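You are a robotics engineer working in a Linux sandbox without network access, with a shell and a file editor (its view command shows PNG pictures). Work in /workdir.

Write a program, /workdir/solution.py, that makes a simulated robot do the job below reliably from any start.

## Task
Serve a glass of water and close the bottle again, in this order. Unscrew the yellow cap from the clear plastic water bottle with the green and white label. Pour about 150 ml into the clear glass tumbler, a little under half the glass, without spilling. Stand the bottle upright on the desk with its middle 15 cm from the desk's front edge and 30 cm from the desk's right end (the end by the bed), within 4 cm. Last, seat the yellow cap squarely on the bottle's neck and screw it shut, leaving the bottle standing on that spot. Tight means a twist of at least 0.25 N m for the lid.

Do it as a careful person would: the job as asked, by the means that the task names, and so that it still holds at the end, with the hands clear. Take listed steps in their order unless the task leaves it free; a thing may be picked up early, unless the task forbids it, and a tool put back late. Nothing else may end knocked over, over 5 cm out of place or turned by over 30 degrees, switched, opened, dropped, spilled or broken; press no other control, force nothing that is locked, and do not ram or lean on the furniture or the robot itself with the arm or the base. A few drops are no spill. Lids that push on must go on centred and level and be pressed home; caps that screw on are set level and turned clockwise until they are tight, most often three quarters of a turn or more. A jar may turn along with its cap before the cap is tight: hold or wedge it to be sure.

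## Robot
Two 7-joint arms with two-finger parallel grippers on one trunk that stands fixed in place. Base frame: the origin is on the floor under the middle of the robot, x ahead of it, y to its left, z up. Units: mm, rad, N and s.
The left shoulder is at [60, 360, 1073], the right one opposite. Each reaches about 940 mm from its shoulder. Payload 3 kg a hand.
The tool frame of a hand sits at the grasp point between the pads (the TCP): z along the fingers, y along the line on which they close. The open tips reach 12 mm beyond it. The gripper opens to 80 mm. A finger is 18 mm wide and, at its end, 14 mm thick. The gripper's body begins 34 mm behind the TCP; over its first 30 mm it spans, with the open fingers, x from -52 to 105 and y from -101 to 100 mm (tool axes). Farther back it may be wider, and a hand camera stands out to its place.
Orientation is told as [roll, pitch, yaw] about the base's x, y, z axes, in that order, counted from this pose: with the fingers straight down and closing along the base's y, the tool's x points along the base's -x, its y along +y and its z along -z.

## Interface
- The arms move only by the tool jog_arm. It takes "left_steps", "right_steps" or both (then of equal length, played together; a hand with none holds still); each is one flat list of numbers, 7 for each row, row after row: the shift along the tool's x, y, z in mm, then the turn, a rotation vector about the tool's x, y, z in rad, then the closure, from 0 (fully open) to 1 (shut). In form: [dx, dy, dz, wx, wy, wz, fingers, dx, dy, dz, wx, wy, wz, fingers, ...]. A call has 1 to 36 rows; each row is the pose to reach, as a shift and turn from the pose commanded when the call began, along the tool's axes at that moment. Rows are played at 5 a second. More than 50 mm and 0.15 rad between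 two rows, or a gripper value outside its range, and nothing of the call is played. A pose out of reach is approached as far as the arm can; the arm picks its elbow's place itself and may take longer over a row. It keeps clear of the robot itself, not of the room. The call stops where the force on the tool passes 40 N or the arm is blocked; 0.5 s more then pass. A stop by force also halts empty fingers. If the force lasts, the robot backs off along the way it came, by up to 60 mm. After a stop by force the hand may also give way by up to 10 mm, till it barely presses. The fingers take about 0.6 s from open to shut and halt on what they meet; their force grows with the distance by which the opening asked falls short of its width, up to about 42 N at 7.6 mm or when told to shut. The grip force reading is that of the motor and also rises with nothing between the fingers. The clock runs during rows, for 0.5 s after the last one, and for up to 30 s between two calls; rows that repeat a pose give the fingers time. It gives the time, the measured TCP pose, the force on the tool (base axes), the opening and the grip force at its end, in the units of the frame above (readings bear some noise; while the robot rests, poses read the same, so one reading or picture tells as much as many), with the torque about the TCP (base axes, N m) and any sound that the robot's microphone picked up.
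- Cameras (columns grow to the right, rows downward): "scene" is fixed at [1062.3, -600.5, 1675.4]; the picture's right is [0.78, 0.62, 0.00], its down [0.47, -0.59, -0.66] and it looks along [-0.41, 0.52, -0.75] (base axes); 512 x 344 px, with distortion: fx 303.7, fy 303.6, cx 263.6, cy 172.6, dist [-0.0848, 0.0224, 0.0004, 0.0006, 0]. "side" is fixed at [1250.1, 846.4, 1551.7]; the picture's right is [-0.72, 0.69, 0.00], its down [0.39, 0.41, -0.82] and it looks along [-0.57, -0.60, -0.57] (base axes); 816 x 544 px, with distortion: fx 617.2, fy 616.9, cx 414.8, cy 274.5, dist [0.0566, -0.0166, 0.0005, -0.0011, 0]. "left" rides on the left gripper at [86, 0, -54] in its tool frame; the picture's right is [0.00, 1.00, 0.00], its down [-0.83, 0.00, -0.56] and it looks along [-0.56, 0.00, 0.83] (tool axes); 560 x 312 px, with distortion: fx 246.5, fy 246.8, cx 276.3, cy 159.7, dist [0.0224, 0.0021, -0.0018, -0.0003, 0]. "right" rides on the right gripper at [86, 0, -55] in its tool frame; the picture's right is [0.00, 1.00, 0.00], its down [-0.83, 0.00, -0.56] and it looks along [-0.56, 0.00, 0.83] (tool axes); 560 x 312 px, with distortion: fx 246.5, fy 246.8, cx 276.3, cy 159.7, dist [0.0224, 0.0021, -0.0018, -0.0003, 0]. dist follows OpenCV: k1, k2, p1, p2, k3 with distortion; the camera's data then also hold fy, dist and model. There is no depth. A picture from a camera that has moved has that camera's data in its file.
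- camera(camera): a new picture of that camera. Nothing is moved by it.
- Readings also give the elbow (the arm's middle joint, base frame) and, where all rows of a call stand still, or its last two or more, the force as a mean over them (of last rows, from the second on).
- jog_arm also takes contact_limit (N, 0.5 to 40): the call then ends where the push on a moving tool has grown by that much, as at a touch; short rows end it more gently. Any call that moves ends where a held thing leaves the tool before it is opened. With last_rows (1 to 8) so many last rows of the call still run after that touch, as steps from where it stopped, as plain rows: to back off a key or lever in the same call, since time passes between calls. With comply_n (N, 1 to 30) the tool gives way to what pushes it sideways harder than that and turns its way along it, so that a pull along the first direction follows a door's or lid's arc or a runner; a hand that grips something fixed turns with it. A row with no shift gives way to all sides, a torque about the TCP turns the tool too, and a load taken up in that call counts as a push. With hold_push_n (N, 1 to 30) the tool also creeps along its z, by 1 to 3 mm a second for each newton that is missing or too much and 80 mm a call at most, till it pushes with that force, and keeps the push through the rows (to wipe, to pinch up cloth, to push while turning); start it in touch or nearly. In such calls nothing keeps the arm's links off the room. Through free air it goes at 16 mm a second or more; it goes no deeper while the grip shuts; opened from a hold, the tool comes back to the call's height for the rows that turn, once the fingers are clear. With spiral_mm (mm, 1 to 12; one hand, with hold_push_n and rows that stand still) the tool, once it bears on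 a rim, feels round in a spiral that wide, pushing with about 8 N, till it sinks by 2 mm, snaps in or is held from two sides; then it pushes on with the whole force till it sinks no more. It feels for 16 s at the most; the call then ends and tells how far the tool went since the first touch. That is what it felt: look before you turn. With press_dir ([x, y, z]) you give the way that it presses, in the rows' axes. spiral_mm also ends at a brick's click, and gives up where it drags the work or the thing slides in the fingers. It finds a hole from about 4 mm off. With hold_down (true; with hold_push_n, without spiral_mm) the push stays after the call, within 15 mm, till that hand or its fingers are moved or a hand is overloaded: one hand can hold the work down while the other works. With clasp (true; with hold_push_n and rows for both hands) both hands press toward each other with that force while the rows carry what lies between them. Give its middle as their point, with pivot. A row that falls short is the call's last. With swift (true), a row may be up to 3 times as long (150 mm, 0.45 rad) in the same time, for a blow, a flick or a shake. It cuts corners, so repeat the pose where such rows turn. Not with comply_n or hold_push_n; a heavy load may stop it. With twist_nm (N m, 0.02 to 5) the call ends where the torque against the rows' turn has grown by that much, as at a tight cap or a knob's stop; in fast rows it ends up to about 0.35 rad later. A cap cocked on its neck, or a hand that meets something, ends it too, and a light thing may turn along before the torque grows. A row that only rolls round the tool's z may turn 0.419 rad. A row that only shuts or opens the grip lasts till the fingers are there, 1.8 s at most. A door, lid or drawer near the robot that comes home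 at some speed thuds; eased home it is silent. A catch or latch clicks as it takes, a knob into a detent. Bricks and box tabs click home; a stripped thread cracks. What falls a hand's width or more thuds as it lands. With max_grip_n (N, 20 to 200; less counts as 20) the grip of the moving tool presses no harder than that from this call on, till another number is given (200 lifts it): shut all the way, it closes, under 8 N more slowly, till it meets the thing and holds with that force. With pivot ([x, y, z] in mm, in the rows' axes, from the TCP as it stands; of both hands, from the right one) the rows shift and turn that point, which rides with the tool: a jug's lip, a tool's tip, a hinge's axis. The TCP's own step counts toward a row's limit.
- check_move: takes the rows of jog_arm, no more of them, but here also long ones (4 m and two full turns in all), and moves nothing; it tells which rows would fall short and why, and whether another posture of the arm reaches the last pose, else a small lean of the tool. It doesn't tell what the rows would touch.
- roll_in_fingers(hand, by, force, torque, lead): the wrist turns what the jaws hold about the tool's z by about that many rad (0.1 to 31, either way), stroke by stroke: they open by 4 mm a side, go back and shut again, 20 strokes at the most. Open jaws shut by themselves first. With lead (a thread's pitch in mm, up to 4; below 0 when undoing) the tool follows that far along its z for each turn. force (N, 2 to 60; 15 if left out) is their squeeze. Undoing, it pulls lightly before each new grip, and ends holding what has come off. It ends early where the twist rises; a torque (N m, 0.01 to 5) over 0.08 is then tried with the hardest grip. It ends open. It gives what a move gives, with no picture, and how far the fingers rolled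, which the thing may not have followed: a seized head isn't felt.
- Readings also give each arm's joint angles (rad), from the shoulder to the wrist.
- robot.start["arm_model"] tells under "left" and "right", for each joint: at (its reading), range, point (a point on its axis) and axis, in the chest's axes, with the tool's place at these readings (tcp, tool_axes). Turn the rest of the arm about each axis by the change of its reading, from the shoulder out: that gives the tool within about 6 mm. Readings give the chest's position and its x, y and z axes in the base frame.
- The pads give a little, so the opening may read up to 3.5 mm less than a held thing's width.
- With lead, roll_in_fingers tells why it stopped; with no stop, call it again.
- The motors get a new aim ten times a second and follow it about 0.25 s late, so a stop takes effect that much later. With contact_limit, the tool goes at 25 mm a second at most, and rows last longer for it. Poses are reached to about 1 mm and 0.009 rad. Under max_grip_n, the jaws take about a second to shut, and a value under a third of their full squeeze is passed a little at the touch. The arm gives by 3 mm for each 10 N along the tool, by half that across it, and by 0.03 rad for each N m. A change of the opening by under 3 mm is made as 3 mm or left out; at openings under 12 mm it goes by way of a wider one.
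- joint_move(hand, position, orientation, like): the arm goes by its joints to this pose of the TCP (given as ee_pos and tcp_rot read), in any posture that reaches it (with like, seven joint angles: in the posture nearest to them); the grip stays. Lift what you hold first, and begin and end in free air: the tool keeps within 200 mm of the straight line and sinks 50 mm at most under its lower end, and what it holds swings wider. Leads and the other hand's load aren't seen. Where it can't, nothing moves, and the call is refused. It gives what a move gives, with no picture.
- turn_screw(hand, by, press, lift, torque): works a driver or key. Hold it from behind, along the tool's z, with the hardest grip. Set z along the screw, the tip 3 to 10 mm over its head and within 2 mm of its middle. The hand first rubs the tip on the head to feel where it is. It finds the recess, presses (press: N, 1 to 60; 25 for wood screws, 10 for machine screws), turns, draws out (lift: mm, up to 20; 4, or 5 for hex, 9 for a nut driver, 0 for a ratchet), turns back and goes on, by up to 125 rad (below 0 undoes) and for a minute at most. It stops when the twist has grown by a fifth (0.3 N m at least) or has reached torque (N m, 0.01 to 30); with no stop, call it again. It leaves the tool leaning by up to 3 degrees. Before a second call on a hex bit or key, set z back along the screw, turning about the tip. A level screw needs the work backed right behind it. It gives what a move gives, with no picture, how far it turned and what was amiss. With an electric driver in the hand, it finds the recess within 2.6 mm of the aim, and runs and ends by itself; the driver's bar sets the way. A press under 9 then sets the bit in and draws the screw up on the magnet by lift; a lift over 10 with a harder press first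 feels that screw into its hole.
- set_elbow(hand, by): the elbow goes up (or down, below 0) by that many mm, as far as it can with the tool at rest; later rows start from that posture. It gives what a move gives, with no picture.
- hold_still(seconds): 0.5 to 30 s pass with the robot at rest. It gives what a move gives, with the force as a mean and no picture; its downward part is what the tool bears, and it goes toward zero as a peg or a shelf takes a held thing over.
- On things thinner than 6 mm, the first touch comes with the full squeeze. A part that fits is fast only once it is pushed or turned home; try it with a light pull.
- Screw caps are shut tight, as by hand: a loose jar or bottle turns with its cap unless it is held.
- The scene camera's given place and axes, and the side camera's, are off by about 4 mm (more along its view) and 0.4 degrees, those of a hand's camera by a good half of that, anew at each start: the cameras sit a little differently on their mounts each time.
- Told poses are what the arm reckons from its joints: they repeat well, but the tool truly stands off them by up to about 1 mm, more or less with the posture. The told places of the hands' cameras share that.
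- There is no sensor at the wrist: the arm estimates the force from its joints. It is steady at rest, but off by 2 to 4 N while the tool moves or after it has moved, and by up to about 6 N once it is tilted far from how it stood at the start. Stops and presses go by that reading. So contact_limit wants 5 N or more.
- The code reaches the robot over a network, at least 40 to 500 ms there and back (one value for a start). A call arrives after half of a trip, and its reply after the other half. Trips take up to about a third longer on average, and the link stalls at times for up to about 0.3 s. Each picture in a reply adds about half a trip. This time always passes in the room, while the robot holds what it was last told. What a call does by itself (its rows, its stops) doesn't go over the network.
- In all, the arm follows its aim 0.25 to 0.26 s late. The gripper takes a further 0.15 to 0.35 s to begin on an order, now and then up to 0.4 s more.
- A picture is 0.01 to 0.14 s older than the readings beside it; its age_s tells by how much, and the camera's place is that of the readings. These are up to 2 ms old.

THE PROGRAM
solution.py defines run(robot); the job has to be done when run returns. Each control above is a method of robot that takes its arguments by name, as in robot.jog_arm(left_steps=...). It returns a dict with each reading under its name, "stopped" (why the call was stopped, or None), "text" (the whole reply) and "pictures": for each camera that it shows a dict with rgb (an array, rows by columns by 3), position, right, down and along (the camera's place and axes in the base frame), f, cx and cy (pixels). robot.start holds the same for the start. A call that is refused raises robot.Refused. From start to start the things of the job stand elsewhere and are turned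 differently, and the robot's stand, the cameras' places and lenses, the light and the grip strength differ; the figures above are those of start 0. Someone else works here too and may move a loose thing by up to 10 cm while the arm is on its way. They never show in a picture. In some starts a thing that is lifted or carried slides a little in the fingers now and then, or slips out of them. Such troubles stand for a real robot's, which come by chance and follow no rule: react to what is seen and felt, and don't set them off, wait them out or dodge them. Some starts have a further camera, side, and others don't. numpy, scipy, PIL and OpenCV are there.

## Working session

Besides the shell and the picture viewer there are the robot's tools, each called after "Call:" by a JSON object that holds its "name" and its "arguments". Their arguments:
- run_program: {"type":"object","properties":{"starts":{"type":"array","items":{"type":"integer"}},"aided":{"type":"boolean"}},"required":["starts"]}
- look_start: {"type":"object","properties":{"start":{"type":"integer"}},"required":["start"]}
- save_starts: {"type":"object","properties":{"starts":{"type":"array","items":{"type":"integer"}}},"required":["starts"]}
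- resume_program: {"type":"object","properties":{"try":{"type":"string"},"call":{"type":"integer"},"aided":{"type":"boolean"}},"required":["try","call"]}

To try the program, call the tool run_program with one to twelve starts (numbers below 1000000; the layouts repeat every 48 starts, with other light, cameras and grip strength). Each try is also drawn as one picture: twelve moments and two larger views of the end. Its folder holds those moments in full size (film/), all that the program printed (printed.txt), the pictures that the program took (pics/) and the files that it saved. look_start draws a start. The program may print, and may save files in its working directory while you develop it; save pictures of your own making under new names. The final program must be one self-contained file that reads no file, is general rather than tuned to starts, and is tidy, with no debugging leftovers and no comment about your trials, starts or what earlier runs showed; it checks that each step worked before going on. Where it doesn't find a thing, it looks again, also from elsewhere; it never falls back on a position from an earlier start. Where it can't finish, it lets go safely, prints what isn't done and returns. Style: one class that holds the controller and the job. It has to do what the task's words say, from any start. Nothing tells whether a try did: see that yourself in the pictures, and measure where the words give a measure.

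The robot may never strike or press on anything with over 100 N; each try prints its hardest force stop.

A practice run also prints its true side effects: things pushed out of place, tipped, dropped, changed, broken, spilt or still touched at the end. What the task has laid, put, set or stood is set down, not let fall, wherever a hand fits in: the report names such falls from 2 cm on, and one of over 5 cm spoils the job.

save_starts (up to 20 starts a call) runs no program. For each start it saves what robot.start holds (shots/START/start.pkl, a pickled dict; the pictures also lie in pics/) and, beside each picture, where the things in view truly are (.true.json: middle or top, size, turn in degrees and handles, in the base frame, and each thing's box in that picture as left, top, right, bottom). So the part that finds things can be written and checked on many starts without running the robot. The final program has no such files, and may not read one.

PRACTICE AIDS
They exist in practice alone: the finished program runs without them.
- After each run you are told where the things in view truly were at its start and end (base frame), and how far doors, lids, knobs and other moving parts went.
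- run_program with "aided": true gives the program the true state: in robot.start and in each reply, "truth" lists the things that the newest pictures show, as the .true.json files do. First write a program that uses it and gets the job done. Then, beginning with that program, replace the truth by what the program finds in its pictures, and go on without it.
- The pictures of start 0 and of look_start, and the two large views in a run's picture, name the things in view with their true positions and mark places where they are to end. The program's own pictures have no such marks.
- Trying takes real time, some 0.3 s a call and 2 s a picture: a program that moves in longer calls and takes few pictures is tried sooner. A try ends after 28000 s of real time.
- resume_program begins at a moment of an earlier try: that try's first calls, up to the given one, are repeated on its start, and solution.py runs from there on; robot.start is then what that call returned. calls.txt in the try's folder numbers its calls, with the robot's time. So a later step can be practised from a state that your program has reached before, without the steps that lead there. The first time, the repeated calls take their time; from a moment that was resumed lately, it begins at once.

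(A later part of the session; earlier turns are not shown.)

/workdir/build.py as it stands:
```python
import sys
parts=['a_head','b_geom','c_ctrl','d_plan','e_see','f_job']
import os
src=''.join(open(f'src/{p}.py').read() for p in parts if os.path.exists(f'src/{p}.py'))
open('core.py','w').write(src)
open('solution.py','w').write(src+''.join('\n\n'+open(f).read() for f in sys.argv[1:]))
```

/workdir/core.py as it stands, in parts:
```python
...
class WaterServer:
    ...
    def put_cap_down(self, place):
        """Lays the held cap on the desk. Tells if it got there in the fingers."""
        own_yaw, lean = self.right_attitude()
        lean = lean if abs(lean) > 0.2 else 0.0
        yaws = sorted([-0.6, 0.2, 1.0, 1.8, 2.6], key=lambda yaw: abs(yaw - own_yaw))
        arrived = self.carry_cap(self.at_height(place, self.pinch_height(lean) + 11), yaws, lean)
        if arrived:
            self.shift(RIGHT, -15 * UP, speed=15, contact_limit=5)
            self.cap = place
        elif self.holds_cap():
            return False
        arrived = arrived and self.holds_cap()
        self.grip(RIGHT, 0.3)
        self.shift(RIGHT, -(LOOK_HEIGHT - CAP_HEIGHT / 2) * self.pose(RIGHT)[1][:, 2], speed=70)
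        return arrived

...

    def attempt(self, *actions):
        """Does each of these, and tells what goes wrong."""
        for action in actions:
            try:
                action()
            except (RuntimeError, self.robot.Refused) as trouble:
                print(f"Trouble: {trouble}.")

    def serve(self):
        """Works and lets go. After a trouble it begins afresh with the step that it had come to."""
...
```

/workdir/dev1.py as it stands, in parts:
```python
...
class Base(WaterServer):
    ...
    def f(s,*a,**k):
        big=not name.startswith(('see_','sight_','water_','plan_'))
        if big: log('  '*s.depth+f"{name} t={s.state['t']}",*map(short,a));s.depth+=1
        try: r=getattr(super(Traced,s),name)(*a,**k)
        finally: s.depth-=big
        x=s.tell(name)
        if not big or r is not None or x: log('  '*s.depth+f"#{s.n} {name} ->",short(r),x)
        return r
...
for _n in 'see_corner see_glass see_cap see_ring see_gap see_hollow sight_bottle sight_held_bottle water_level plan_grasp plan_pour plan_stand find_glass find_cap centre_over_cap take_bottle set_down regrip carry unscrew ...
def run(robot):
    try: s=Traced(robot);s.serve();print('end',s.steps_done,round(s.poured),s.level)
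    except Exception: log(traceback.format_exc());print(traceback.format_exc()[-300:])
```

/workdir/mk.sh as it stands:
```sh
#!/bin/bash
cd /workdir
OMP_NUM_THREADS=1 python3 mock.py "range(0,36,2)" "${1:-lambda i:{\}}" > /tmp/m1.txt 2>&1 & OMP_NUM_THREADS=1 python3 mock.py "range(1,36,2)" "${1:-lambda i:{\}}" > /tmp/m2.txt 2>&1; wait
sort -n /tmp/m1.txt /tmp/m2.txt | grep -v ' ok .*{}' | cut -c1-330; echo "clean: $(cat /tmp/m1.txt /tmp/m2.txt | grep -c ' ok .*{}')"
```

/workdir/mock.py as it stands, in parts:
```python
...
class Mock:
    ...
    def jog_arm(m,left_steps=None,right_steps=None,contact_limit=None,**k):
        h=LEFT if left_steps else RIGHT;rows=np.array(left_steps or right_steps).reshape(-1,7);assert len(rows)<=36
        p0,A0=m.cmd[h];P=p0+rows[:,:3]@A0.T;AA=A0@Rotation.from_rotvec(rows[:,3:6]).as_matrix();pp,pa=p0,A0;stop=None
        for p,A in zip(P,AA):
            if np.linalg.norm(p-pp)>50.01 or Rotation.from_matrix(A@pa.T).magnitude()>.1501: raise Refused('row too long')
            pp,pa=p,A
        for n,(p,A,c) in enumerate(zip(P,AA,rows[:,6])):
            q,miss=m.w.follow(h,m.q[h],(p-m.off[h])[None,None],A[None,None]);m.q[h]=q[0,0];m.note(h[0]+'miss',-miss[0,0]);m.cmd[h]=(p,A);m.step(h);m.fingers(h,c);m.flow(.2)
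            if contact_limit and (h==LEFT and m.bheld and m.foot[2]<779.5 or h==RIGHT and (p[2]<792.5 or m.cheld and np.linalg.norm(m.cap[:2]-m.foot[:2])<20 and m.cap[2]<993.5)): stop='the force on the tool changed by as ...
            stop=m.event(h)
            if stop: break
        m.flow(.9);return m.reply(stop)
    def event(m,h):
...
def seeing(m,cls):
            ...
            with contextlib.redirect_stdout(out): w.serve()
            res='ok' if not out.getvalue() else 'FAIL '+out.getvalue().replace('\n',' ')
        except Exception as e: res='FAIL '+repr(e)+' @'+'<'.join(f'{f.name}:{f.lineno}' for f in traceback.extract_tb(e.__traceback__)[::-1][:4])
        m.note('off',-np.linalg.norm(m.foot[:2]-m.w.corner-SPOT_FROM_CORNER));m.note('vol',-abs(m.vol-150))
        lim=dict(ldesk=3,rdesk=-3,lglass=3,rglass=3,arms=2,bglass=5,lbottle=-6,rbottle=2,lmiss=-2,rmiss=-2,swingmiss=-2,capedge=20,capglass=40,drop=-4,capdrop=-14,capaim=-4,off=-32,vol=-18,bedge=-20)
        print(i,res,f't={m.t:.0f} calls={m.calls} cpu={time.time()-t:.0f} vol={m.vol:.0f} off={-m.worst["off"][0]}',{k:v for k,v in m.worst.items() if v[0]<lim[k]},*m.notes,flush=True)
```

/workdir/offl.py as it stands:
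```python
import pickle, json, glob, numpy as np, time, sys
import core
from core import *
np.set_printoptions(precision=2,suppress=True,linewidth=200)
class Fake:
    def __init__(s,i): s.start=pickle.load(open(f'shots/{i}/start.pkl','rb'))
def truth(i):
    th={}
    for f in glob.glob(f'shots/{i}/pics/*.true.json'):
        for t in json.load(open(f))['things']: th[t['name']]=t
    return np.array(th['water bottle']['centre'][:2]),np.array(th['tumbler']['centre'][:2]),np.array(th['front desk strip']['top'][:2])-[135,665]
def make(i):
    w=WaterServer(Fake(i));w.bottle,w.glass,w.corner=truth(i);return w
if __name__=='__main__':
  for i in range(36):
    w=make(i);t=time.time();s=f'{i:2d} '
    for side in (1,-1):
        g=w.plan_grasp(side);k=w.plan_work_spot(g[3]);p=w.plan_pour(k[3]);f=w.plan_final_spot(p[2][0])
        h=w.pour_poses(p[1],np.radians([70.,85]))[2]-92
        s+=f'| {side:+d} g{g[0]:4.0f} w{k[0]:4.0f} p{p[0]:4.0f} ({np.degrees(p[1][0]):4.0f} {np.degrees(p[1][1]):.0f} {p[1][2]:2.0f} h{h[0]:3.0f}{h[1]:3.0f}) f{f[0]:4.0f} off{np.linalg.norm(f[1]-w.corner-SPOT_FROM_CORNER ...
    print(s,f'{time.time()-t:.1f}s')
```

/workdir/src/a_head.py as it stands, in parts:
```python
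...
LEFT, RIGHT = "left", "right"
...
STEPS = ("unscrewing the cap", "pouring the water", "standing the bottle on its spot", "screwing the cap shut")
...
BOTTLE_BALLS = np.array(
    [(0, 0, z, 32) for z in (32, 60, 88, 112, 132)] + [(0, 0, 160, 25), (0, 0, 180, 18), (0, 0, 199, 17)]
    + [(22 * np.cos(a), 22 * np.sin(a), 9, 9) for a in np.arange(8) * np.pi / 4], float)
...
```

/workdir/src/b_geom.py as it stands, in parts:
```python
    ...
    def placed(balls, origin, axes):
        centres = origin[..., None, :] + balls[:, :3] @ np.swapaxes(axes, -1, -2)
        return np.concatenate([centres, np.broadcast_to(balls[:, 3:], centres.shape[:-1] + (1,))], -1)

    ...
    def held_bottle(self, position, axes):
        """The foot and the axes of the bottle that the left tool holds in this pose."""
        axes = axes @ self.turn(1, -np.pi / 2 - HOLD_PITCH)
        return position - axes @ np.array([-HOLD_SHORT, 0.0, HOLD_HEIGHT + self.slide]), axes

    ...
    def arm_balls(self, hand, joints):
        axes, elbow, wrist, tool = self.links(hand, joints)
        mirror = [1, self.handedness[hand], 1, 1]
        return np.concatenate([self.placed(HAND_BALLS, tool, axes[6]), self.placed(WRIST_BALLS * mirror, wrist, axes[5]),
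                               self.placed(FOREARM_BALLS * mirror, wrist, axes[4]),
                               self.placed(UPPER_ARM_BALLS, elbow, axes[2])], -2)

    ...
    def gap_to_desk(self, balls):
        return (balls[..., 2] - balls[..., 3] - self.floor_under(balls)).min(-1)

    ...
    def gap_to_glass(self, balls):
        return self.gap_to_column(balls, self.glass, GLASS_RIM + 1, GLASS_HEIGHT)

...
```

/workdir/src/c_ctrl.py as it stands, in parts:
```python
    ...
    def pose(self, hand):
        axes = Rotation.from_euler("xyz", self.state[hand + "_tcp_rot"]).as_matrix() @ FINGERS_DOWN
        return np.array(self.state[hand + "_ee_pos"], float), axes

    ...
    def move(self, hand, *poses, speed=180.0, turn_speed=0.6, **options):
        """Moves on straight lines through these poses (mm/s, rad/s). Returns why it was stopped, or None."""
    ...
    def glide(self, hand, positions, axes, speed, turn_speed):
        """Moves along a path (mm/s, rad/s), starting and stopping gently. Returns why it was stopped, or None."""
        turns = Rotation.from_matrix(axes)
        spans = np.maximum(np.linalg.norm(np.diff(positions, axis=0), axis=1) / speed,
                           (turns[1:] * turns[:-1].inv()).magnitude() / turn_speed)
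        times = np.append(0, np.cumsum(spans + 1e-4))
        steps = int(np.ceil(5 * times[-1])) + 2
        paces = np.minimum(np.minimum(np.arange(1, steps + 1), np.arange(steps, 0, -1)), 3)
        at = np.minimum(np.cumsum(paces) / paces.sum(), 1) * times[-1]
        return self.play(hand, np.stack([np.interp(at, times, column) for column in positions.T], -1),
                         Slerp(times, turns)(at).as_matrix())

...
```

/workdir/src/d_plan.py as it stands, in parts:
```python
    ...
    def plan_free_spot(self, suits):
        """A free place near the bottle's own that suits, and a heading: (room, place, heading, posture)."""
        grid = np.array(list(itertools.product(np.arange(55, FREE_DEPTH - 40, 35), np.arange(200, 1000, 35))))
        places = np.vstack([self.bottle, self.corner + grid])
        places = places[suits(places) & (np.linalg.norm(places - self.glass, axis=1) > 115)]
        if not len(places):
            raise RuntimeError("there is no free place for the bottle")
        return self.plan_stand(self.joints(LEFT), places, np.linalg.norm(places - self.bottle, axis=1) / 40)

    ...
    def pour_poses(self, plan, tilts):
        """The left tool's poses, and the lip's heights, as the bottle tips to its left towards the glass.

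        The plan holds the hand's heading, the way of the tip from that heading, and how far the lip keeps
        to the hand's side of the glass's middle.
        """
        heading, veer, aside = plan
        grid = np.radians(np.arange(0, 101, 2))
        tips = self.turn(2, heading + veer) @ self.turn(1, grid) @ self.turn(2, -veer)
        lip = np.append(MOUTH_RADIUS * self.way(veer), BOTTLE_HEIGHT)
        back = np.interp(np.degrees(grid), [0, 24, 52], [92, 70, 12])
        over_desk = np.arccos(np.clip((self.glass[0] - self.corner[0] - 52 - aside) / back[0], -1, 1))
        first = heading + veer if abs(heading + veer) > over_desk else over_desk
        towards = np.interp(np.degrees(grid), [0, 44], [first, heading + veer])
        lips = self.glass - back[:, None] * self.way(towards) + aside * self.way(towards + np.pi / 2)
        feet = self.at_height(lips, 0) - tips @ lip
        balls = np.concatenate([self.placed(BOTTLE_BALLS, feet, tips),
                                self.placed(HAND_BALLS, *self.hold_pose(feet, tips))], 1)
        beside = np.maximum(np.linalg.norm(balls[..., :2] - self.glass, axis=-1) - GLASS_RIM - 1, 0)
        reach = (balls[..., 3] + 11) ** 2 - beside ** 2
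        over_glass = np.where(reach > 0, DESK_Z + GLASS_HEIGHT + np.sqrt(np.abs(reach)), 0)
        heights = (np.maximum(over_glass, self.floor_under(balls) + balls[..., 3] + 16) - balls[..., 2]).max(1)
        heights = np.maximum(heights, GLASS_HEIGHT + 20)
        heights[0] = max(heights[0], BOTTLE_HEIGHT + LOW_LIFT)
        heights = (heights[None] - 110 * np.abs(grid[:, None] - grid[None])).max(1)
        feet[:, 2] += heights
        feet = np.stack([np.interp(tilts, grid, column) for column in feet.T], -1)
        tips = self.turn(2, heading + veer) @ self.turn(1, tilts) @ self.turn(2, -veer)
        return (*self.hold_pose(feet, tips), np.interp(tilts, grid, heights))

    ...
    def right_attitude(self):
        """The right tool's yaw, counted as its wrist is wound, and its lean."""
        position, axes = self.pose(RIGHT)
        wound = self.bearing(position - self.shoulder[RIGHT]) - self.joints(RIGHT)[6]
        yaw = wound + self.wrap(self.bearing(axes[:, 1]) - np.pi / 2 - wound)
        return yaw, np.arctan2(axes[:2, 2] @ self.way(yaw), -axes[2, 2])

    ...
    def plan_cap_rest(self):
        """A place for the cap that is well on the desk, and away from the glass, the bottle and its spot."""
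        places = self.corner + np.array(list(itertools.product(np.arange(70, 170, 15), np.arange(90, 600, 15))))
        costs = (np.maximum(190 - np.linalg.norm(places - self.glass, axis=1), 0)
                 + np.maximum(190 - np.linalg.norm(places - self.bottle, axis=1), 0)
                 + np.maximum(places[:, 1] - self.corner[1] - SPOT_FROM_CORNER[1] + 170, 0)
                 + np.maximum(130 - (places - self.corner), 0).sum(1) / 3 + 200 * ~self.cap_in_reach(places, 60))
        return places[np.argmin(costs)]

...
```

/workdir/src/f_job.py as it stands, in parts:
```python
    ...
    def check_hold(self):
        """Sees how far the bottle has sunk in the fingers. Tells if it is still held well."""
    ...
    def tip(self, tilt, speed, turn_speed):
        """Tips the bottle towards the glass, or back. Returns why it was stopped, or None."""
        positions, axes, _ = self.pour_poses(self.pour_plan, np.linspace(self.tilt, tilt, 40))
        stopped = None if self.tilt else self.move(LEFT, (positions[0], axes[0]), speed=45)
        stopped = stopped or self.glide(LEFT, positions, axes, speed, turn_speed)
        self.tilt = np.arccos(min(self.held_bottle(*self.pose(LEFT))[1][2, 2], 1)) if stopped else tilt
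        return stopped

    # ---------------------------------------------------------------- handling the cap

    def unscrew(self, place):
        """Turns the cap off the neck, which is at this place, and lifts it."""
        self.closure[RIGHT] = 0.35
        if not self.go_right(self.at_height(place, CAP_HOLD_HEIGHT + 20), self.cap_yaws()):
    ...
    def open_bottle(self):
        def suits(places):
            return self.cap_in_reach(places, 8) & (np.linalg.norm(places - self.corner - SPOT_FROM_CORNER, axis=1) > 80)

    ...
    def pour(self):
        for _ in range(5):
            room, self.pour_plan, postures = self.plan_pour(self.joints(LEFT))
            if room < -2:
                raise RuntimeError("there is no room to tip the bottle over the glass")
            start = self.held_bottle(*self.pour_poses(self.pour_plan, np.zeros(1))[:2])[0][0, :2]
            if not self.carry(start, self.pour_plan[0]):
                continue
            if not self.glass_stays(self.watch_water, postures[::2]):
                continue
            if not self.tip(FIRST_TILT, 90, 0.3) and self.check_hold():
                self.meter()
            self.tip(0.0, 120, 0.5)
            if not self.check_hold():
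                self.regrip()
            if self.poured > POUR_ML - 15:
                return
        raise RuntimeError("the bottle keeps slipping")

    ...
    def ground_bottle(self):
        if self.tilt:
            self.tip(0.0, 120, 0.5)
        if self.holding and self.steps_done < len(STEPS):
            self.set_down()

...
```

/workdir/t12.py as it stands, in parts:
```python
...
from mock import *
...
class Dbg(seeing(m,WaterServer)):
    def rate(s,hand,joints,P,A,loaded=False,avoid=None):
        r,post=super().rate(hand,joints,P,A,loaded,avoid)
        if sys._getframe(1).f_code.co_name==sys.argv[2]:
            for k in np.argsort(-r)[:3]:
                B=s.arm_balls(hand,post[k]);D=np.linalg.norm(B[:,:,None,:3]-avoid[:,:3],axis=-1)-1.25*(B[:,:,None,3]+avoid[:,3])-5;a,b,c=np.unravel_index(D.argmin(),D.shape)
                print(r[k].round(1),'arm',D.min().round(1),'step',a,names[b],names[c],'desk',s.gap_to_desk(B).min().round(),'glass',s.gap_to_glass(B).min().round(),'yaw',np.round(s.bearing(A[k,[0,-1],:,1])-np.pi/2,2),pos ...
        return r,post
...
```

```bash
cd /workdir && python3 - <<'E'
from offl import truth
import re,numpy as np
for i in range(36):
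    b,g,c=truth(i);s=open(f'/tmp/mock/log{i}.txt').read();k=s.index('centre_over_cap t');m=re.findall(r'carry t=\S+ (\[.*\])',s[:k])
    p=np.array(m[-1][1:-1].split(),float) if m else None
    print(i,'corner',c.round(),'bottle',(b-c).round(),'glass',(g-c).round(),'open at',None if p is None else (p-c).round(), '' if p is None else round(np.linalg.norm(p-b)))
E
```

```text
0 corner [ 570. -530.] bottle [166. 777.] glass [253. 285.] open at [ 60. 659.] 159
1 corner [ 620. -480.] bottle [213. 937.] glass [ 30. 360.] open at [ 54. 553.] 416
2 corner [ 620. -480.] bottle [ 36. 754.] glass [191. 500.] open at [ 55. 553.] 202
3 corner [ 620. -480.] bottle [ 44. 948.] glass [245. 418.] open at [ 50. 585.] 363
4 corner [ 670. -480.] bottle [ 41. 745.] glass [ 96. 485.] open at [ 54. 306.] 439
5 corner [ 620. -480.] bottle [ 67. 698.] glass [100. 460.] open at [ 54. 339.] 360
6 corner [ 620. -480.] bottle [ 93. 717.] glass [ 85. 487.] open at [ 58. 310.] 408
7 corner [ 570. -430.] bottle [160. 972.] glass [ 95. 676.] open at [ 56. 555.] 430
8 corner [ 670. -530.] bottle [ 45. 633.] glass [191. 522.] open at [ 53. 554.] 80
9 corner [ 620. -480.] bottle [ 52. 783.] glass [132. 544.] open at [ 57. 447.] 336
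10 corner [ 620. -530.] bottle [213. 560.] glass [107. 513.] open at [ 58. 624.] 167
11 corner [ 670. -480.] bottle [ 35. 635.] glass [101. 500.] open at [ 58. 376.] 260
12 corner [ 620. -480.] bottle [ 29. 751.] glass [ 70. 452.] open at [ 54. 267.] 485
13 corner [ 570. -530.] bottle [225. 694.] glass [214. 417.] open at [132. 586.] 143
14 corner [ 620. -530.] bottle [ 92. 656.] glass [ 49. 541.] open at [161. 412.] 253
15 corner [ 670. -430.] bottle [ 65. 701.] glass [220. 677.] open at [ 52. 449.] 252
16 corner [ 620. -430.] bottle [212. 781.] glass [ 77. 508.] open at [ 58. 340.] 467
17 corner [ 620. -530.] bottle [ 166. 1011.] glass [249. 498.] open at [ 54. 618.] 408
18 corner [ 620. -480.] bottle [203. 602.] glass [148. 465.] open at [ 55. 553.] 156
19 corner [ 620. -480.] bottle [ 26. 606.] glass [159. 510.] open at None 
20 corner [ 620. -530.] bottle [240. 855.] glass [162. 444.] open at [ 53. 618.] 301
21 corner [ 670. -430.] bottle [ 62. 640.] glass [188. 635.] open at [ 54. 443.] 197
22 corner [ 570. -430.] bottle [133. 847.] glass [184. 431.] open at [ 59. 555.] 301
23 corner [ 620. -480.] bottle [176. 806.] glass [ 77. 491.] open at [ 59. 378.] 444
24 corner [ 670. -480.] bottle [179. 665.] glass [173. 398.] open at [ 58. 477.] 224
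25 corner [ 570. -480.] bottle [211. 732.] glass [260. 459.] open at [ 94. 584.] 188
26 corner [ 570. -480.] bottle [132. 801.] glass [167. 446.] open at [ 56. 620.] 196
27 corner [ 620. -480.] bottle [158. 746.] glass [145. 589.] open at [ 55. 519.] 249
28 corner [ 620. -530.] bottle [195. 928.] glass [251. 416.] open at [ 56. 618.] 340
29 corner [ 620. -480.] bottle [ 79. 748.] glass [158. 612.] open at [ 57. 551.] 198
30 corner [ 620. -430.] bottle [161. 792.] glass [ 67. 502.] open at [ 53. 345.] 460
31 corner [ 620. -480.] bottle [111. 809.] glass [ 51. 460.] open at [ 58. 272.] 540
32 corner [ 570. -430.] bottle [158. 742.] glass [145. 542.] open at [ 61. 447.] 310
33 corner [ 670. -480.] bottle [154. 717.] glass [244. 436.] open at [ 56. 483.] 254
34 corner [ 620. -530.] bottle [151. 999.] glass [131. 416.] open at [ 56. 622.] 389
35 corner [ 620. -480.] bottle [ 55. 772.] glass [199. 458.] open at [ 52. 551.] 221
```

```bash
cd /workdir && sed -i 's/for k in np.argsort(-r)\[:3\]:/for k in (np.argsort(-r)[:3] if len(sys.argv)<4 else [j+int(sys.argv[3])*np.argmax(r[j::int(sys.argv[3])]) for j in range(int(sys.argv[3]))]):/' t12.py && python3 t12.py 31 plan_cap_route 5 | head -5
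```

```text
-6.1 arm -6.1 step 26 f6 bottle desk 13.0 glass 188.0 yaw [-4.03 -3.68] [ 0.12  0.85 -0.17  1.51  0.17  0.8  -2.71]
-9.3 arm -9.3 step 26 f6 bottle desk 13.0 glass 188.0 yaw [-4.03 -4.48] [ 0.2   0.86 -0.27  1.51  0.28  0.81 -1.97]
-11.2 arm -11.2 step 26 f6 bottle desk 13.0 glass 188.0 yaw [-4.03  1.  ] [ 0.26  0.88 -0.34  1.5   0.36  0.82 -1.21]
-12.7 arm -12.7 step 26 f6 bottle desk 13.0 glass 188.0 yaw [-4.03  0.2 ] [ 0.32  0.9  -0.42  1.5   0.44  0.84 -0.46]
-13.6 arm -13.6 step 26 f6 bottle desk 12.0 glass 188.0 yaw [-4.03 -0.6 ] [ 0.38  0.92 -0.5   1.49  0.52  0.86  0.3 ]
```

```bash
cd /workdir && sed -i 's/np.arange(200, 1000, 35)/np.arange(305, 1000, 35)/; s/np.maximum(190 - np.linalg.norm(places - self.bottle, axis=1), 0)/np.maximum(230 - np.linalg.norm(places - self.bottle, axis=1), 0)/' src/d_plan.py && sed -i 's/lglass=3,rglass=3,arms=2,/lglass=3,rglass=3,arms=9,/' mock.py && python3 build.py dev1.py && ./mk.sh; grep -h "carry t" /tmp/mock/log{31,12}.txt
```

```text
19 ok t=223 calls=133 cpu=3 vol=144 off=1 {'arms': (8, 'unscrew<open_bottle')}
31 ok t=257 calls=153 cpu=4 vol=147 off=3 {'lglass': (2, 'walk<carry')}
clean: 34
carry t=36.7 [ 678.3 -173.2] -1.01
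  carry t=121.5 [ 664.9 -116.1] -0.89
  carry t=173.8 [ 773.3 -178.2] -1.38
carry t=36.3 [ 674.1 -178. ] -1.10
  carry t=120.5 [ 660.6 -124.5] -0.89
  carry t=168.4 [ 769.1 -183. ] -1.39
```

```bash
cd /workdir && cat > t13.py <<'E'
import sys,mock,numpy as np,io,contextlib
from mock import *
names=['hb']*28+['fing']*4+['cam','camarm','bump','h1','h2','h3']+['w1','w2','w3']+[f'f{i}' for i in range(8)]+[f'u{i}' for i in range(4)]+['bottle']*20
for i in eval(sys.argv[1]):
  m=Mock(i,{})
  class Dbg(seeing(m,WaterServer)):
    def plan_route(s,place,heading):
        P,A,post=super().plan_route(place,heading);B=np.concatenate([s.arm_balls(LEFT,post),s.placed(BOTTLE_BALLS,*s.held_bottle(P,A))],1)
        G=s.gap_to_glass(B[:,:,None]);a,b=np.unravel_index(G.argmin(),G.shape)
        if G.min()<10 or P[12,2]>940: print(i,'gap',G.min().round(1),'step',a,names[b],'above',(B[a,b,2]-B[a,b,3]-872).round(),'beside',(np.linalg.norm(B[a,b,:2]-s.glass)-39.7-B[a,b,3]).round(),'z',P[12,2].round(),'edge',(s.held_bottle(P,A)[0][:,0].min()-s.corner[0]).round())
        return P,A,post
  Dbg(m).serve()
E
(OMP_NUM_THREADS=1 python3 t13.py "range(0,36,2)" > /tmp/a & OMP_NUM_THREADS=1 python3 t13.py "range(1,36,2)" > /tmp/b; wait); sort -n /tmp/a /tmp/b
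```

```text
1 gap 23.0 step 12 bottle above 23.0 beside -12.0 z 1027.0 edge 41.0
1 gap 36.0 step 5 bottle above 23.0 beside 23.0 z 1027.0 edge 41.0
6 gap 6.8 step 18 cam above -41.0 beside 7.0 z 932.0 edge 55.0
12 gap 5.5 step 21 cam above -41.0 beside 5.0 z 932.0 edge 31.0
14 gap 8.4 step 0 cam above -40.0 beside 8.0 z 932.0 edge 42.0
14 gap 8.4 step 24 cam above -41.0 beside 8.0 z 932.0 edge 42.0
16 gap 5.8 step 18 cam above -41.0 beside 6.0 z 932.0 edge 55.0
30 gap 6.1 step 21 cam above -41.0 beside 6.0 z 932.0 edge 55.0
31 gap 2.6 step 24 cam above -40.0 beside 3.0 z 932.0 edge 42.0
31 gap 2.7 step 0 cam above -40.0 beside 3.0 z 932.0 edge 41.0
31 gap 4.9 step 20 cam above -41.0 beside 5.0 z 932.0 edge 55.0
```

```bash
cd /workdir && sed -i 's/np.arange(55, FREE_DEPTH - 40, 35), np.arange(305, 1000, 35)/np.arange(55, FREE_DEPTH - 40, 25), np.arange(290, 1000, 25)/' src/d_plan.py && sed -i 's/SPOT_FROM_CORNER, axis=1) > 80)/SPOT_FROM_CORNER, axis=1) > 60)/' src/f_job.py && python3 build.py dev1.py && ./mk.sh; (OMP_NUM_THREADS=1 python3 t13.py "[6,12,14,16,30]" > /tmp/a & OMP_NUM_THREADS=1 python3 t13.py "[31,1,23,5,11]" > /tmp/b; wait); sort -n /tmp/a /tmp/b; grep -h "carry t" /tmp/mock/log{31,12}.txt
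```

```text
19 ok t=223 calls=133 cpu=3 vol=144 off=1 {'arms': (8, 'unscrew<open_bottle')}
31 ok t=255 calls=153 cpu=3 vol=147 off=3 {'lglass': (2, 'walk<carry')}
clean: 34
1 gap 23.0 step 12 bottle above 23.0 beside -11.0 z 1027.0 edge 41.0
1 gap 36.0 step 5 bottle above 23.0 beside 23.0 z 1027.0 edge 41.0
6 gap 6.8 step 18 cam above -41.0 beside 7.0 z 932.0 edge 55.0
12 gap 7.5 step 21 cam above -41.0 beside 8.0 z 932.0 edge 31.0
14 gap 7.3 step 17 cam above -41.0 beside 7.0 z 932.0 edge 55.0
14 gap 8.4 step 0 cam above -41.0 beside 8.0 z 932.0 edge 42.0
14 gap 8.4 step 24 cam above -40.0 beside 8.0 z 932.0 edge 42.0
16 gap 5.5 step 19 cam above -41.0 beside 5.0 z 932.0 edge 80.0
23 gap 7.3 step 20 cam above -41.0 beside 7.0 z 932.0 edge 80.0
30 gap 6.1 step 21 cam above -41.0 beside 6.0 z 932.0 edge 55.0
31 gap 2.6 step 24 cam above -41.0 beside 3.0 z 932.0 edge 42.0
31 gap 2.8 step 0 cam above -40.0 beside 3.0 z 932.0 edge 41.0
carry t=36.7 [ 778.3 -113.2] -1.23
  carry t=115.1 [ 664.9 -116.1] -0.89
  carry t=173.0 [ 773.3 -178.2] -1.38
carry t=36.3 [ 674.1 -193. ] -1.20
  carry t=119.7 [ 660.6 -124.5] -0.89
  carry t=169.9 [ 769.1 -183. ] -1.39
```

```bash
cd /workdir && sed -i 's/\[0, 24, 52\], \[92, 70, 12\]/[0, 24, 52], [102, 72, 12]/' src/d_plan.py && python3 build.py dev1.py && ./mk.sh; (OMP_NUM_THREADS=1 python3 t13.py "[6,12,14,16,30]" > /tmp/a & OMP_NUM_THREADS=1 python3 t13.py "[31,1,23,5,11]" > /tmp/b; wait); sort -n /tmp/a /tmp/b; grep -h "plan_pour" /tmp/mock/log*.txt | awk '{print $4}' | tr -d '(,' | sort -n | head -30 | tr '\n' ' '
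```

```text
19 ok t=223 calls=133 cpu=3 vol=144 off=1 {'arms': (8, 'unscrew<open_bottle')}
clean: 35
1 gap 23.0 step 12 bottle above 23.0 beside -10.0 z 1027.0 edge 41.0
1 gap 41.5 step 6 bottle above 23.0 beside 30.0 z 1027.0 edge 41.0
6 gap 6.8 step 18 cam above -41.0 beside 7.0 z 932.0 edge 55.0
12 gap 7.5 step 21 cam above -41.0 beside 8.0 z 932.0 edge 31.0
14 gap 7.3 step 17 cam above -41.0 beside 7.0 z 932.0 edge 55.0
16 gap 5.5 step 19 cam above -41.0 beside 5.0 z 932.0 edge 80.0
23 gap 7.3 step 20 cam above -41.0 beside 7.0 z 932.0 edge 80.0
30 gap 6.1 step 21 cam above -41.0 beside 6.0 z 932.0 edge 55.0
31 gap 5.2 step 10 cam above -41.0 beside 5.0 z 932.0 edge 42.0
31 gap 8.8 step 0 cam above -41.0 beside 9.0 z 932.0 edge 41.0
-1990.80 -1445.38 -1355.51 6.00 8.40 8.40 8.40 8.40 8.40 8.40 9.55 9.56 9.79 10.18 10.19 10.27 10.28 10.37 10.41 10.54 10.59 10.64 10.75 10.93 11.00 11.00 11.00 11.00 11.00 11.00 
```

```bash
cd /workdir && python3 - <<'E'
s=open('mock.py').read()
s=s.replace("            stop=m.event(h)\n","            stop=m.event(h)\n            if 'block' in m.events and m.calls>=m.events['block'] and n>=len(P)//2 and len(P)>5: m.events.pop('block');stop='the arm is blocked';m.notes.append(f'blocked {h} in '+'<'.join(f.name for f in traceback.extract_stack()[::-1][2:7] if f.name not in('f','move')))\n")
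s=s.replace("res='ok' if not out.getvalue() else 'FAIL '+out.getvalue().replace('\\n',' ')","res='ok' if w.steps_done==4 and m.capon and not m.bheld and 'shows' not in out.getvalue() else 'FAIL';m.notes.append(out.getvalue().replace('\\n',' '))")
open('mock.py','w').write(s)
E
./mk.sh "lambda i:dict(block=4+(i*37)%130)"; cat /tmp/m1.txt /tmp/m2.txt | grep -c Trouble
```

```text
6 ok t=259 calls=156 cpu=3 vol=147 off=2 {'bedge': (-84, 'walk<carry')} blocked left in glide<tip<pour<work Trouble: row too long. 
9 ok t=252 calls=151 cpu=3 vol=147 off=3 {'bedge': (-50, 'walk<carry')} blocked left in glide<tip<pour<work Trouble: row too long. 
15 ok t=303 calls=181 cpu=3 vol=141 off=20 {'arms': (7, 'unscrew<open_bottle')} blocked right in travel<go_right<centre_over_cap Trouble: the right hand did not arrive (the arm is blocked). 
16 ok t=259 calls=155 cpu=3 vol=146 off=1 {'bedge': (-85, 'walk<carry')} blocked left in glide<tip<pour<work Trouble: row too long. 
19 ok t=227 calls=134 cpu=3 vol=144 off=1 {'arms': (8, 'unscrew<open_bottle')} blocked left in glide<tip<pour<work Trouble: row too long. 
23 ok t=262 calls=157 cpu=3 vol=145 off=3 {'bedge': (-88, 'walk<carry')} blocked left in glide<tip<pour<work Trouble: row too long. 
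29 ok t=301 calls=178 cpu=4 vol=147 off=6 {'arms': (8, 'unscrew<open_bottle')} blocked right in travel<go_right<centre_over_cap Trouble: the right hand did not arrive (the arm is blocked). 
30 ok t=261 calls=155 cpu=3 vol=146 off=5 {'bedge': (-92, 'walk<carry')} blocked left in glide<tip<pour<work Trouble: row too long. 
clean: 28
21
```

```bash
cd /workdir && cat > ed.py <<'E'
def sub(f,a,b,n=1):
    s=open(f).read();assert s.count(a)>=1,(f,a);assert n==0 or s.count(a)==n,(f,a,s.count(a));open(f,'w').write(s.replace(a,b))
A,B,C,D,E_,F='src/a_head.py','src/b_geom.py','src/c_ctrl.py','src/d_plan.py','src/e_see.py','src/f_job.py'
E
python3 - <<'E'
from ed import *
sub(C,"""        turns = Rotation.from_matrix(axes)
""","""        position, frame = self.pose(hand)
        positions, turns = np.vstack([position, positions]), Rotation.from_matrix(np.concatenate([[frame], axes]))
""")
sub(F,"""        stopped = None if self.tilt else self.move(LEFT, (positions[0], axes[0]), speed=45)
        stopped = stopped or self.glide(LEFT, positions, axes, speed, turn_speed)
""","""        stopped = self.glide(LEFT, positions, axes, speed, turn_speed)
""")
sub(F,"""        return stopped

    # ---------------------------------------------------------------- handling the cap""","""        return stopped

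    def tip_back(self):
        if self.tilt and all(self.tip(0.0, 120, 0.5) for _ in range(3)):
            raise RuntimeError("the bottle cannot be tipped back")

    # ---------------------------------------------------------------- handling the cap""")
sub(F,"""            self.tip(0.0, 120, 0.5)
            if not self.check_hold():""","""            self.tip_back()
            if not self.check_hold():""")
sub(F,"""        if self.tilt:
            self.tip(0.0, 120, 0.5)
""","""        self.tip_back()
""")
E
python3 build.py dev1.py; ./mk.sh "lambda i:dict(block=4+(i*37)%130)"; cat /tmp/m1.txt /tmp/m2.txt | grep -c Trouble;  ./mk.sh "lambda i:dict(block=60+(i*41)%90)"; cat /tmp/m1.txt /tmp/m2.txt | grep -c Trouble
```

```text
15 ok t=302 calls=180 cpu=3 vol=142 off=20 {'arms': (7, 'unscrew<open_bottle')} blocked right in travel<go_right<centre_over_cap Trouble: the right hand did not arrive (the arm is blocked). 
19 ok t=223 calls=133 cpu=3 vol=144 off=1 {'arms': (8, 'unscrew<open_bottle')} blocked left in glide<tip<<genexpr><tip_back<pour 
29 ok t=300 calls=177 cpu=4 vol=147 off=6 {'arms': (8, 'unscrew<open_bottle')} blocked right in travel<go_right<centre_over_cap Trouble: the right hand did not arrive (the arm is blocked). 
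clean: 33
12
19 ok t=256 calls=158 cpu=3 vol=144 off=1 {'arms': (8, 'unscrew<open_bottle')} blocked right in seat_cap<close_bottle 
clean: 35
7
```

```bash
cd /workdir && python3 - <<'E'
from ed import *
s=open(F).read();i=s.index("    def attempt(self");j=s.index("def run(robot):")
s=s[:i]+'''    def attempt(self, action):
        """Tells if an action went through, and prints why not."""
        try:
            action()
        except (RuntimeError, self.robot.Refused) as trouble:
            print(f"Trouble: {trouble}.")
            return False
        return True

    def serve(self):
        """Works and lets go. After a trouble it begins afresh with the step that it had come to."""
        for _ in range(3):
            done = self.attempt(self.work)
            standing = self.attempt(self.ground_bottle)
            self.attempt(self.clear_right)
            if not (standing and self.attempt(self.clear_left)) or done:
                break
        if done:
            self.attempt(self.last_look)
        else:
            print(f"Not done: {', '.join(STEPS[self.steps_done:])}.")


'''+s[j:]
open(F,'w').write(s)
E
python3 build.py dev1.py; ./mk.sh "lambda i:dict(block=4+(i*37)%130)" | tail -1; ./mk.sh "lambda i:dict(cap=[3+(i*7)%50,np.array([10.,(i%5-2)*25]),1-2*(i%2)])"
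```

```text
clean: 33
8 ok t=287 calls=168 cpu=4 vol=144 off=32 {'capedge': (-134, 'go_to_view<find_glass')} cap fell at [758. -57.] Trouble: there is no way to carry the cap. Trouble: there is no way to carry the cap. 
19 ok t=301 calls=175 cpu=4 vol=144 off=1 {'arms': (8, 'unscrew<open_bottle')} cap fell at [ 762. -311.] 
20 ok t=518 calls=302 cpu=10 vol=146 off=11 {'capedge': (-85, 'go_to_view<stand_by'), 'capdrop': (-299, 'fingers<carry_cap')} cap fell at [ 761. -309.] Trouble: there is no way to carry the cap. Trouble: there is no way to carry the cap. Trouble: there is no way to carry the cap. Trouble: there is no way to carry the cap. 
29 ok t=332 calls=201 cpu=4 vol=135 off=2 {'rglass': (-1, 'grip<pick_cap')} cap fell at [692. 102.] 
clean: 32
```

```bash
cd /workdir && cat > t12.py <<'E'
import sys,mock,numpy as np,io,contextlib
from mock import *
i=int(sys.argv[1]);m=Mock(i,eval(sys.argv[3])(i) if len(sys.argv)>3 else {})
names=['hb']*28+['fing']*4+['cam','camarm','bump','h1','h2','h3']+['w1','w2','w3']+[f'f{i}' for i in range(8)]+[f'u{i}' for i in range(4)]+['bottle']*20
class Dbg(seeing(m,WaterServer)):
    def rate(s,hand,joints,P,A,loaded=False,avoid=None):
        r,post=super().rate(hand,joints,P,A,loaded,avoid)
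        if sys._getframe(1).f_code.co_name==sys.argv[2]:
            for k in np.argsort(-r)[:1]:
                B=s.arm_balls(hand,post[k]);D=np.linalg.norm(B[:,:,None,:3]-avoid[:,:3],axis=-1)-1.25*(B[:,:,None,3]+avoid[:,3])-5;a,b,c=np.unravel_index(D.argmin(),D.shape)
                print(r[k].round(1),'from',P[k,0].round(),'to',P[k,-1].round(),'bottle',s.bottle.round(),'arm',D.min().round(1),'step',a,P[k,a].round(),names[b],names[c],'desk',s.gap_to_desk(B).min().round(),'glass',s.gap_to_glass(B).min().round(),'att',np.round(s.right_attitude(),2),post[k,-1].round(2))
        return r,post
Dbg(m).serve()
E
for i in 8 20; do python3 t12.py $i plan_cap_route "lambda i:dict(cap=[3+(i*7)%50,np.array([10.,(i%5-2)*25]),1-2*(i%2)])" | head -5; done
```

```text
12.5 from [ 725.   14. 1026.] to [ 768. -406.  804.] bottle [723.  14.] arm 22.3 step 2 [ 729.   -4. 1026.] fing bottle desk 13.0 glass 149.0 att [2.52 0.  ] [-0.03  0.84 -0.05  1.51  0.05  0.79 -1.09]
-1900.3 from [759. -68. 805.] to [ 768. -406.  807.] bottle [723.  14.] arm 10.1 step 0 [759. -68. 805.] cam bottle desk 14.0 glass 26.0 att [-1.48 -0.9 ] [-0.3   1.33  0.31  0.6   0.11  1.98  0.52]
Trouble: there is no way to carry the cap.
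-1900.3 from [759. -68. 805.] to [ 768. -406.  807.] bottle [723.  14.] arm 10.3 step 0 [759. -68. 805.] cam bottle desk 14.0 glass 26.0 att [-1.48 -0.9 ] [-0.3   1.33  0.31  0.6   0.11  1.98  0.52]
Trouble: there is no way to carry the cap.
12.5 from [ 672.   82. 1026.] to [ 748. -412.  804.] bottle [673.  83.] arm 14.9 step 3 [ 672.   40. 1026.] fing bottle desk 13.0 glass 83.0 att [2.58 0.  ] [-0.09  0.78  0.02  1.61 -0.02  0.74 -1.86]
16.6 from [ 749. -412.  809.] to [ 762. -227. 1027.] bottle [ 762. -227.] arm 19.0 step 21 [ 760. -258. 1027.] fing bottle desk 17.0 glass 166.0 att [ 0.4 -0. ] [ 0.19  0.56 -0.    1.38  0.    1.2  -0.74]
-384.4 from [ 761. -320.  805.] to [ 748. -442.  807.] bottle [ 762. -227.] arm -54.4 step 22 [ 729. -426.  865.] w3 bottle desk 14.0 glass 118.0 att [-1.69 -0.9 ] [ 0.25  0.84 -0.26  1.65 -1.04  0.84 -0.92]
Trouble: there is no way to carry the cap.
-384.4 from [ 761. -320.  805.] to [ 748. -442.  807.] bottle [ 762. -227.] arm -52.2 step 22 [ 729. -426.  865.] w3 bottle desk 14.0 glass 118.0 att [-1.69 -0.9 ] [ 0.25  0.84 -0.26  1.65 -1.04  0.84 -0.92]
```

```bash
cd /workdir && python3 - <<'E'
from ed import *
sub(F,"""        yaws = sorted([-0.6, 0.2, 1.0, 1.8, 2.6], key=lambda yaw: abs(yaw - own_yaw))
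""","""        yaws = own_yaw + np.array([0, -0.8, 0.8, -1.6, 1.6, -2.4, 2.4])
""")
sub(F,"""            standing = self.attempt(self.ground_bottle)
            self.attempt(self.clear_right)
            if not (standing and self.attempt(self.clear_left)) or done:
                break
""","""            standing, right_clear = self.attempt(self.ground_bottle), self.attempt(self.clear_right)
            if not (standing and self.attempt(self.clear_left) and right_clear) or done:
                break
""")
E
python3 build.py dev1.py; ./mk.sh "lambda i:dict(cap=[3+(i*7)%50,np.array([10.,(i%5-2)*25]),1-2*(i%2)])"; ./mk.sh "lambda i:dict(cap=[(i*11)%60,np.array([-10.+(i%3)*25,(i%7-3)*25]),1-2*(i//2%2)],bottle=(i*5)%40)"; ./mk.sh "lambda i:dict(glass=[(i*3)%20,np.array([(i%3-1)*50.,(i%2*2-1)*70])])"
```

```text
19 ok t=300 calls=175 cpu=4 vol=144 off=1 {'arms': (8, 'unscrew<open_bottle')} cap fell at [ 762. -311.] 
29 ok t=330 calls=201 cpu=4 vol=135 off=2 {'rglass': (-1, 'grip<pick_cap')} cap fell at [692. 102.] 
clean: 34
4 ok t=414 calls=258 cpu=6 vol=148 off=18 {'arms': (7, 'unscrew<open_bottle'), 'lbottle': (-33, 'clear_left<attempt'), 'capedge': (7, 'roll_in_fingers<roll')} bottle fell cap fell at [ 818. -147.] Trouble: the bottle does not stand before the left hand. 
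5 ok t=263 calls=162 cpu=4 vol=144 off=1 {'lbottle': (-49, 'grip<release_bottle')} bottle fell 
7 ok t=339 calls=205 cpu=4 vol=146 off=4 {'lbottle': (-37, 'set_down<regrip')} bottle fell cap fell at [ 700. -236.] 
11 ok t=354 calls=214 cpu=5 vol=136 off=16 {'rglass': (2, 'pick_cap<lay_cap_aside'), 'lbottle': (-45, 'set_down<regrip')} bottle fell cap fell at [766. -65.] 
14 ok t=339 calls=202 cpu=5 vol=145 off=10 {'lglass': (-1, 'close_in<regrip')} bottle fell cap fell at [ 776. -413.] 
19 ok t=312 calls=188 cpu=4 vol=144 off=2 {'arms': (8, 'unscrew<open_bottle')} bottle fell cap fell at [ 767. -311.] 
34 ok t=332 calls=199 cpu=4 vol=146 off=21 {'rglass': (2, 'grip<pick_cap')} bottle fell cap fell at [692. -65.] 
clean: 29
0 FAIL t=199 calls=103 cpu=5 vol=0 off=380 {'off': (-380, ''), 'vol': (-150, '')} glass moved Trouble: there is no room to tip the bottle over the glass. Trouble: there is no room to tip the bottle over the glass. Trouble: there is no room to tip the bottle over the glass. Not done: pouring the water, standing the bottle on its 
4 ok t=258 calls=157 cpu=4 vol=144 off=20 {'bglass': (-9, 'go_to_view<stand_by'), 'lmiss': (-6, 'walk<carry'), 'lglass': (-7, 'clear_left<attempt')} glass moved 
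7 ok t=271 calls=165 cpu=3 vol=147 off=4 {'bglass': (-3, 'walk<carry')} glass moved 
10 ok t=254 calls=151 cpu=4 vol=146 off=13 {'rglass': (-10, 'carry_cap<put_cap_down'), 'capglass': (36, 'carry_cap<put_cap_down')} glass moved 
14 ok t=251 calls=152 cpu=4 vol=145 off=10 {'bglass': (-12, 'walk<carry'), 'lglass': (-41, 'walk<carry')} glass moved 
16 FAIL t=226 calls=122 cpu=5 vol=0 off=147 {'bglass': (-22, 'walk<carry'), 'lglass': (-41, 'walk<carry'), 'off': (-147, ''), 'vol': (-150, '')} glass moved Trouble: the glass is no longer to be seen. Trouble: the glass is not to be seen. Trouble: the glass is not to be seen. Not done: pouring the water, standing the bottle on i
18 ok t=263 calls=153 cpu=4 vol=145 off=28 {'rglass': (-8, 'carry_cap<put_cap_down'), 'lglass': (0, 'regrip<stand_on_spot'), 'capglass': (28, 'carry_cap<put_cap_down')} glass moved 
19 ok t=222 calls=132 cpu=3 vol=144 off=1 {'arms': (8, 'unscrew<open_bottle')} 
23 ok t=267 calls=163 cpu=4 vol=147 off=3 {'bglass': (-4, 'walk<carry'), 'lglass': (-36, 'walk<carry')} glass moved 
clean: 27
```

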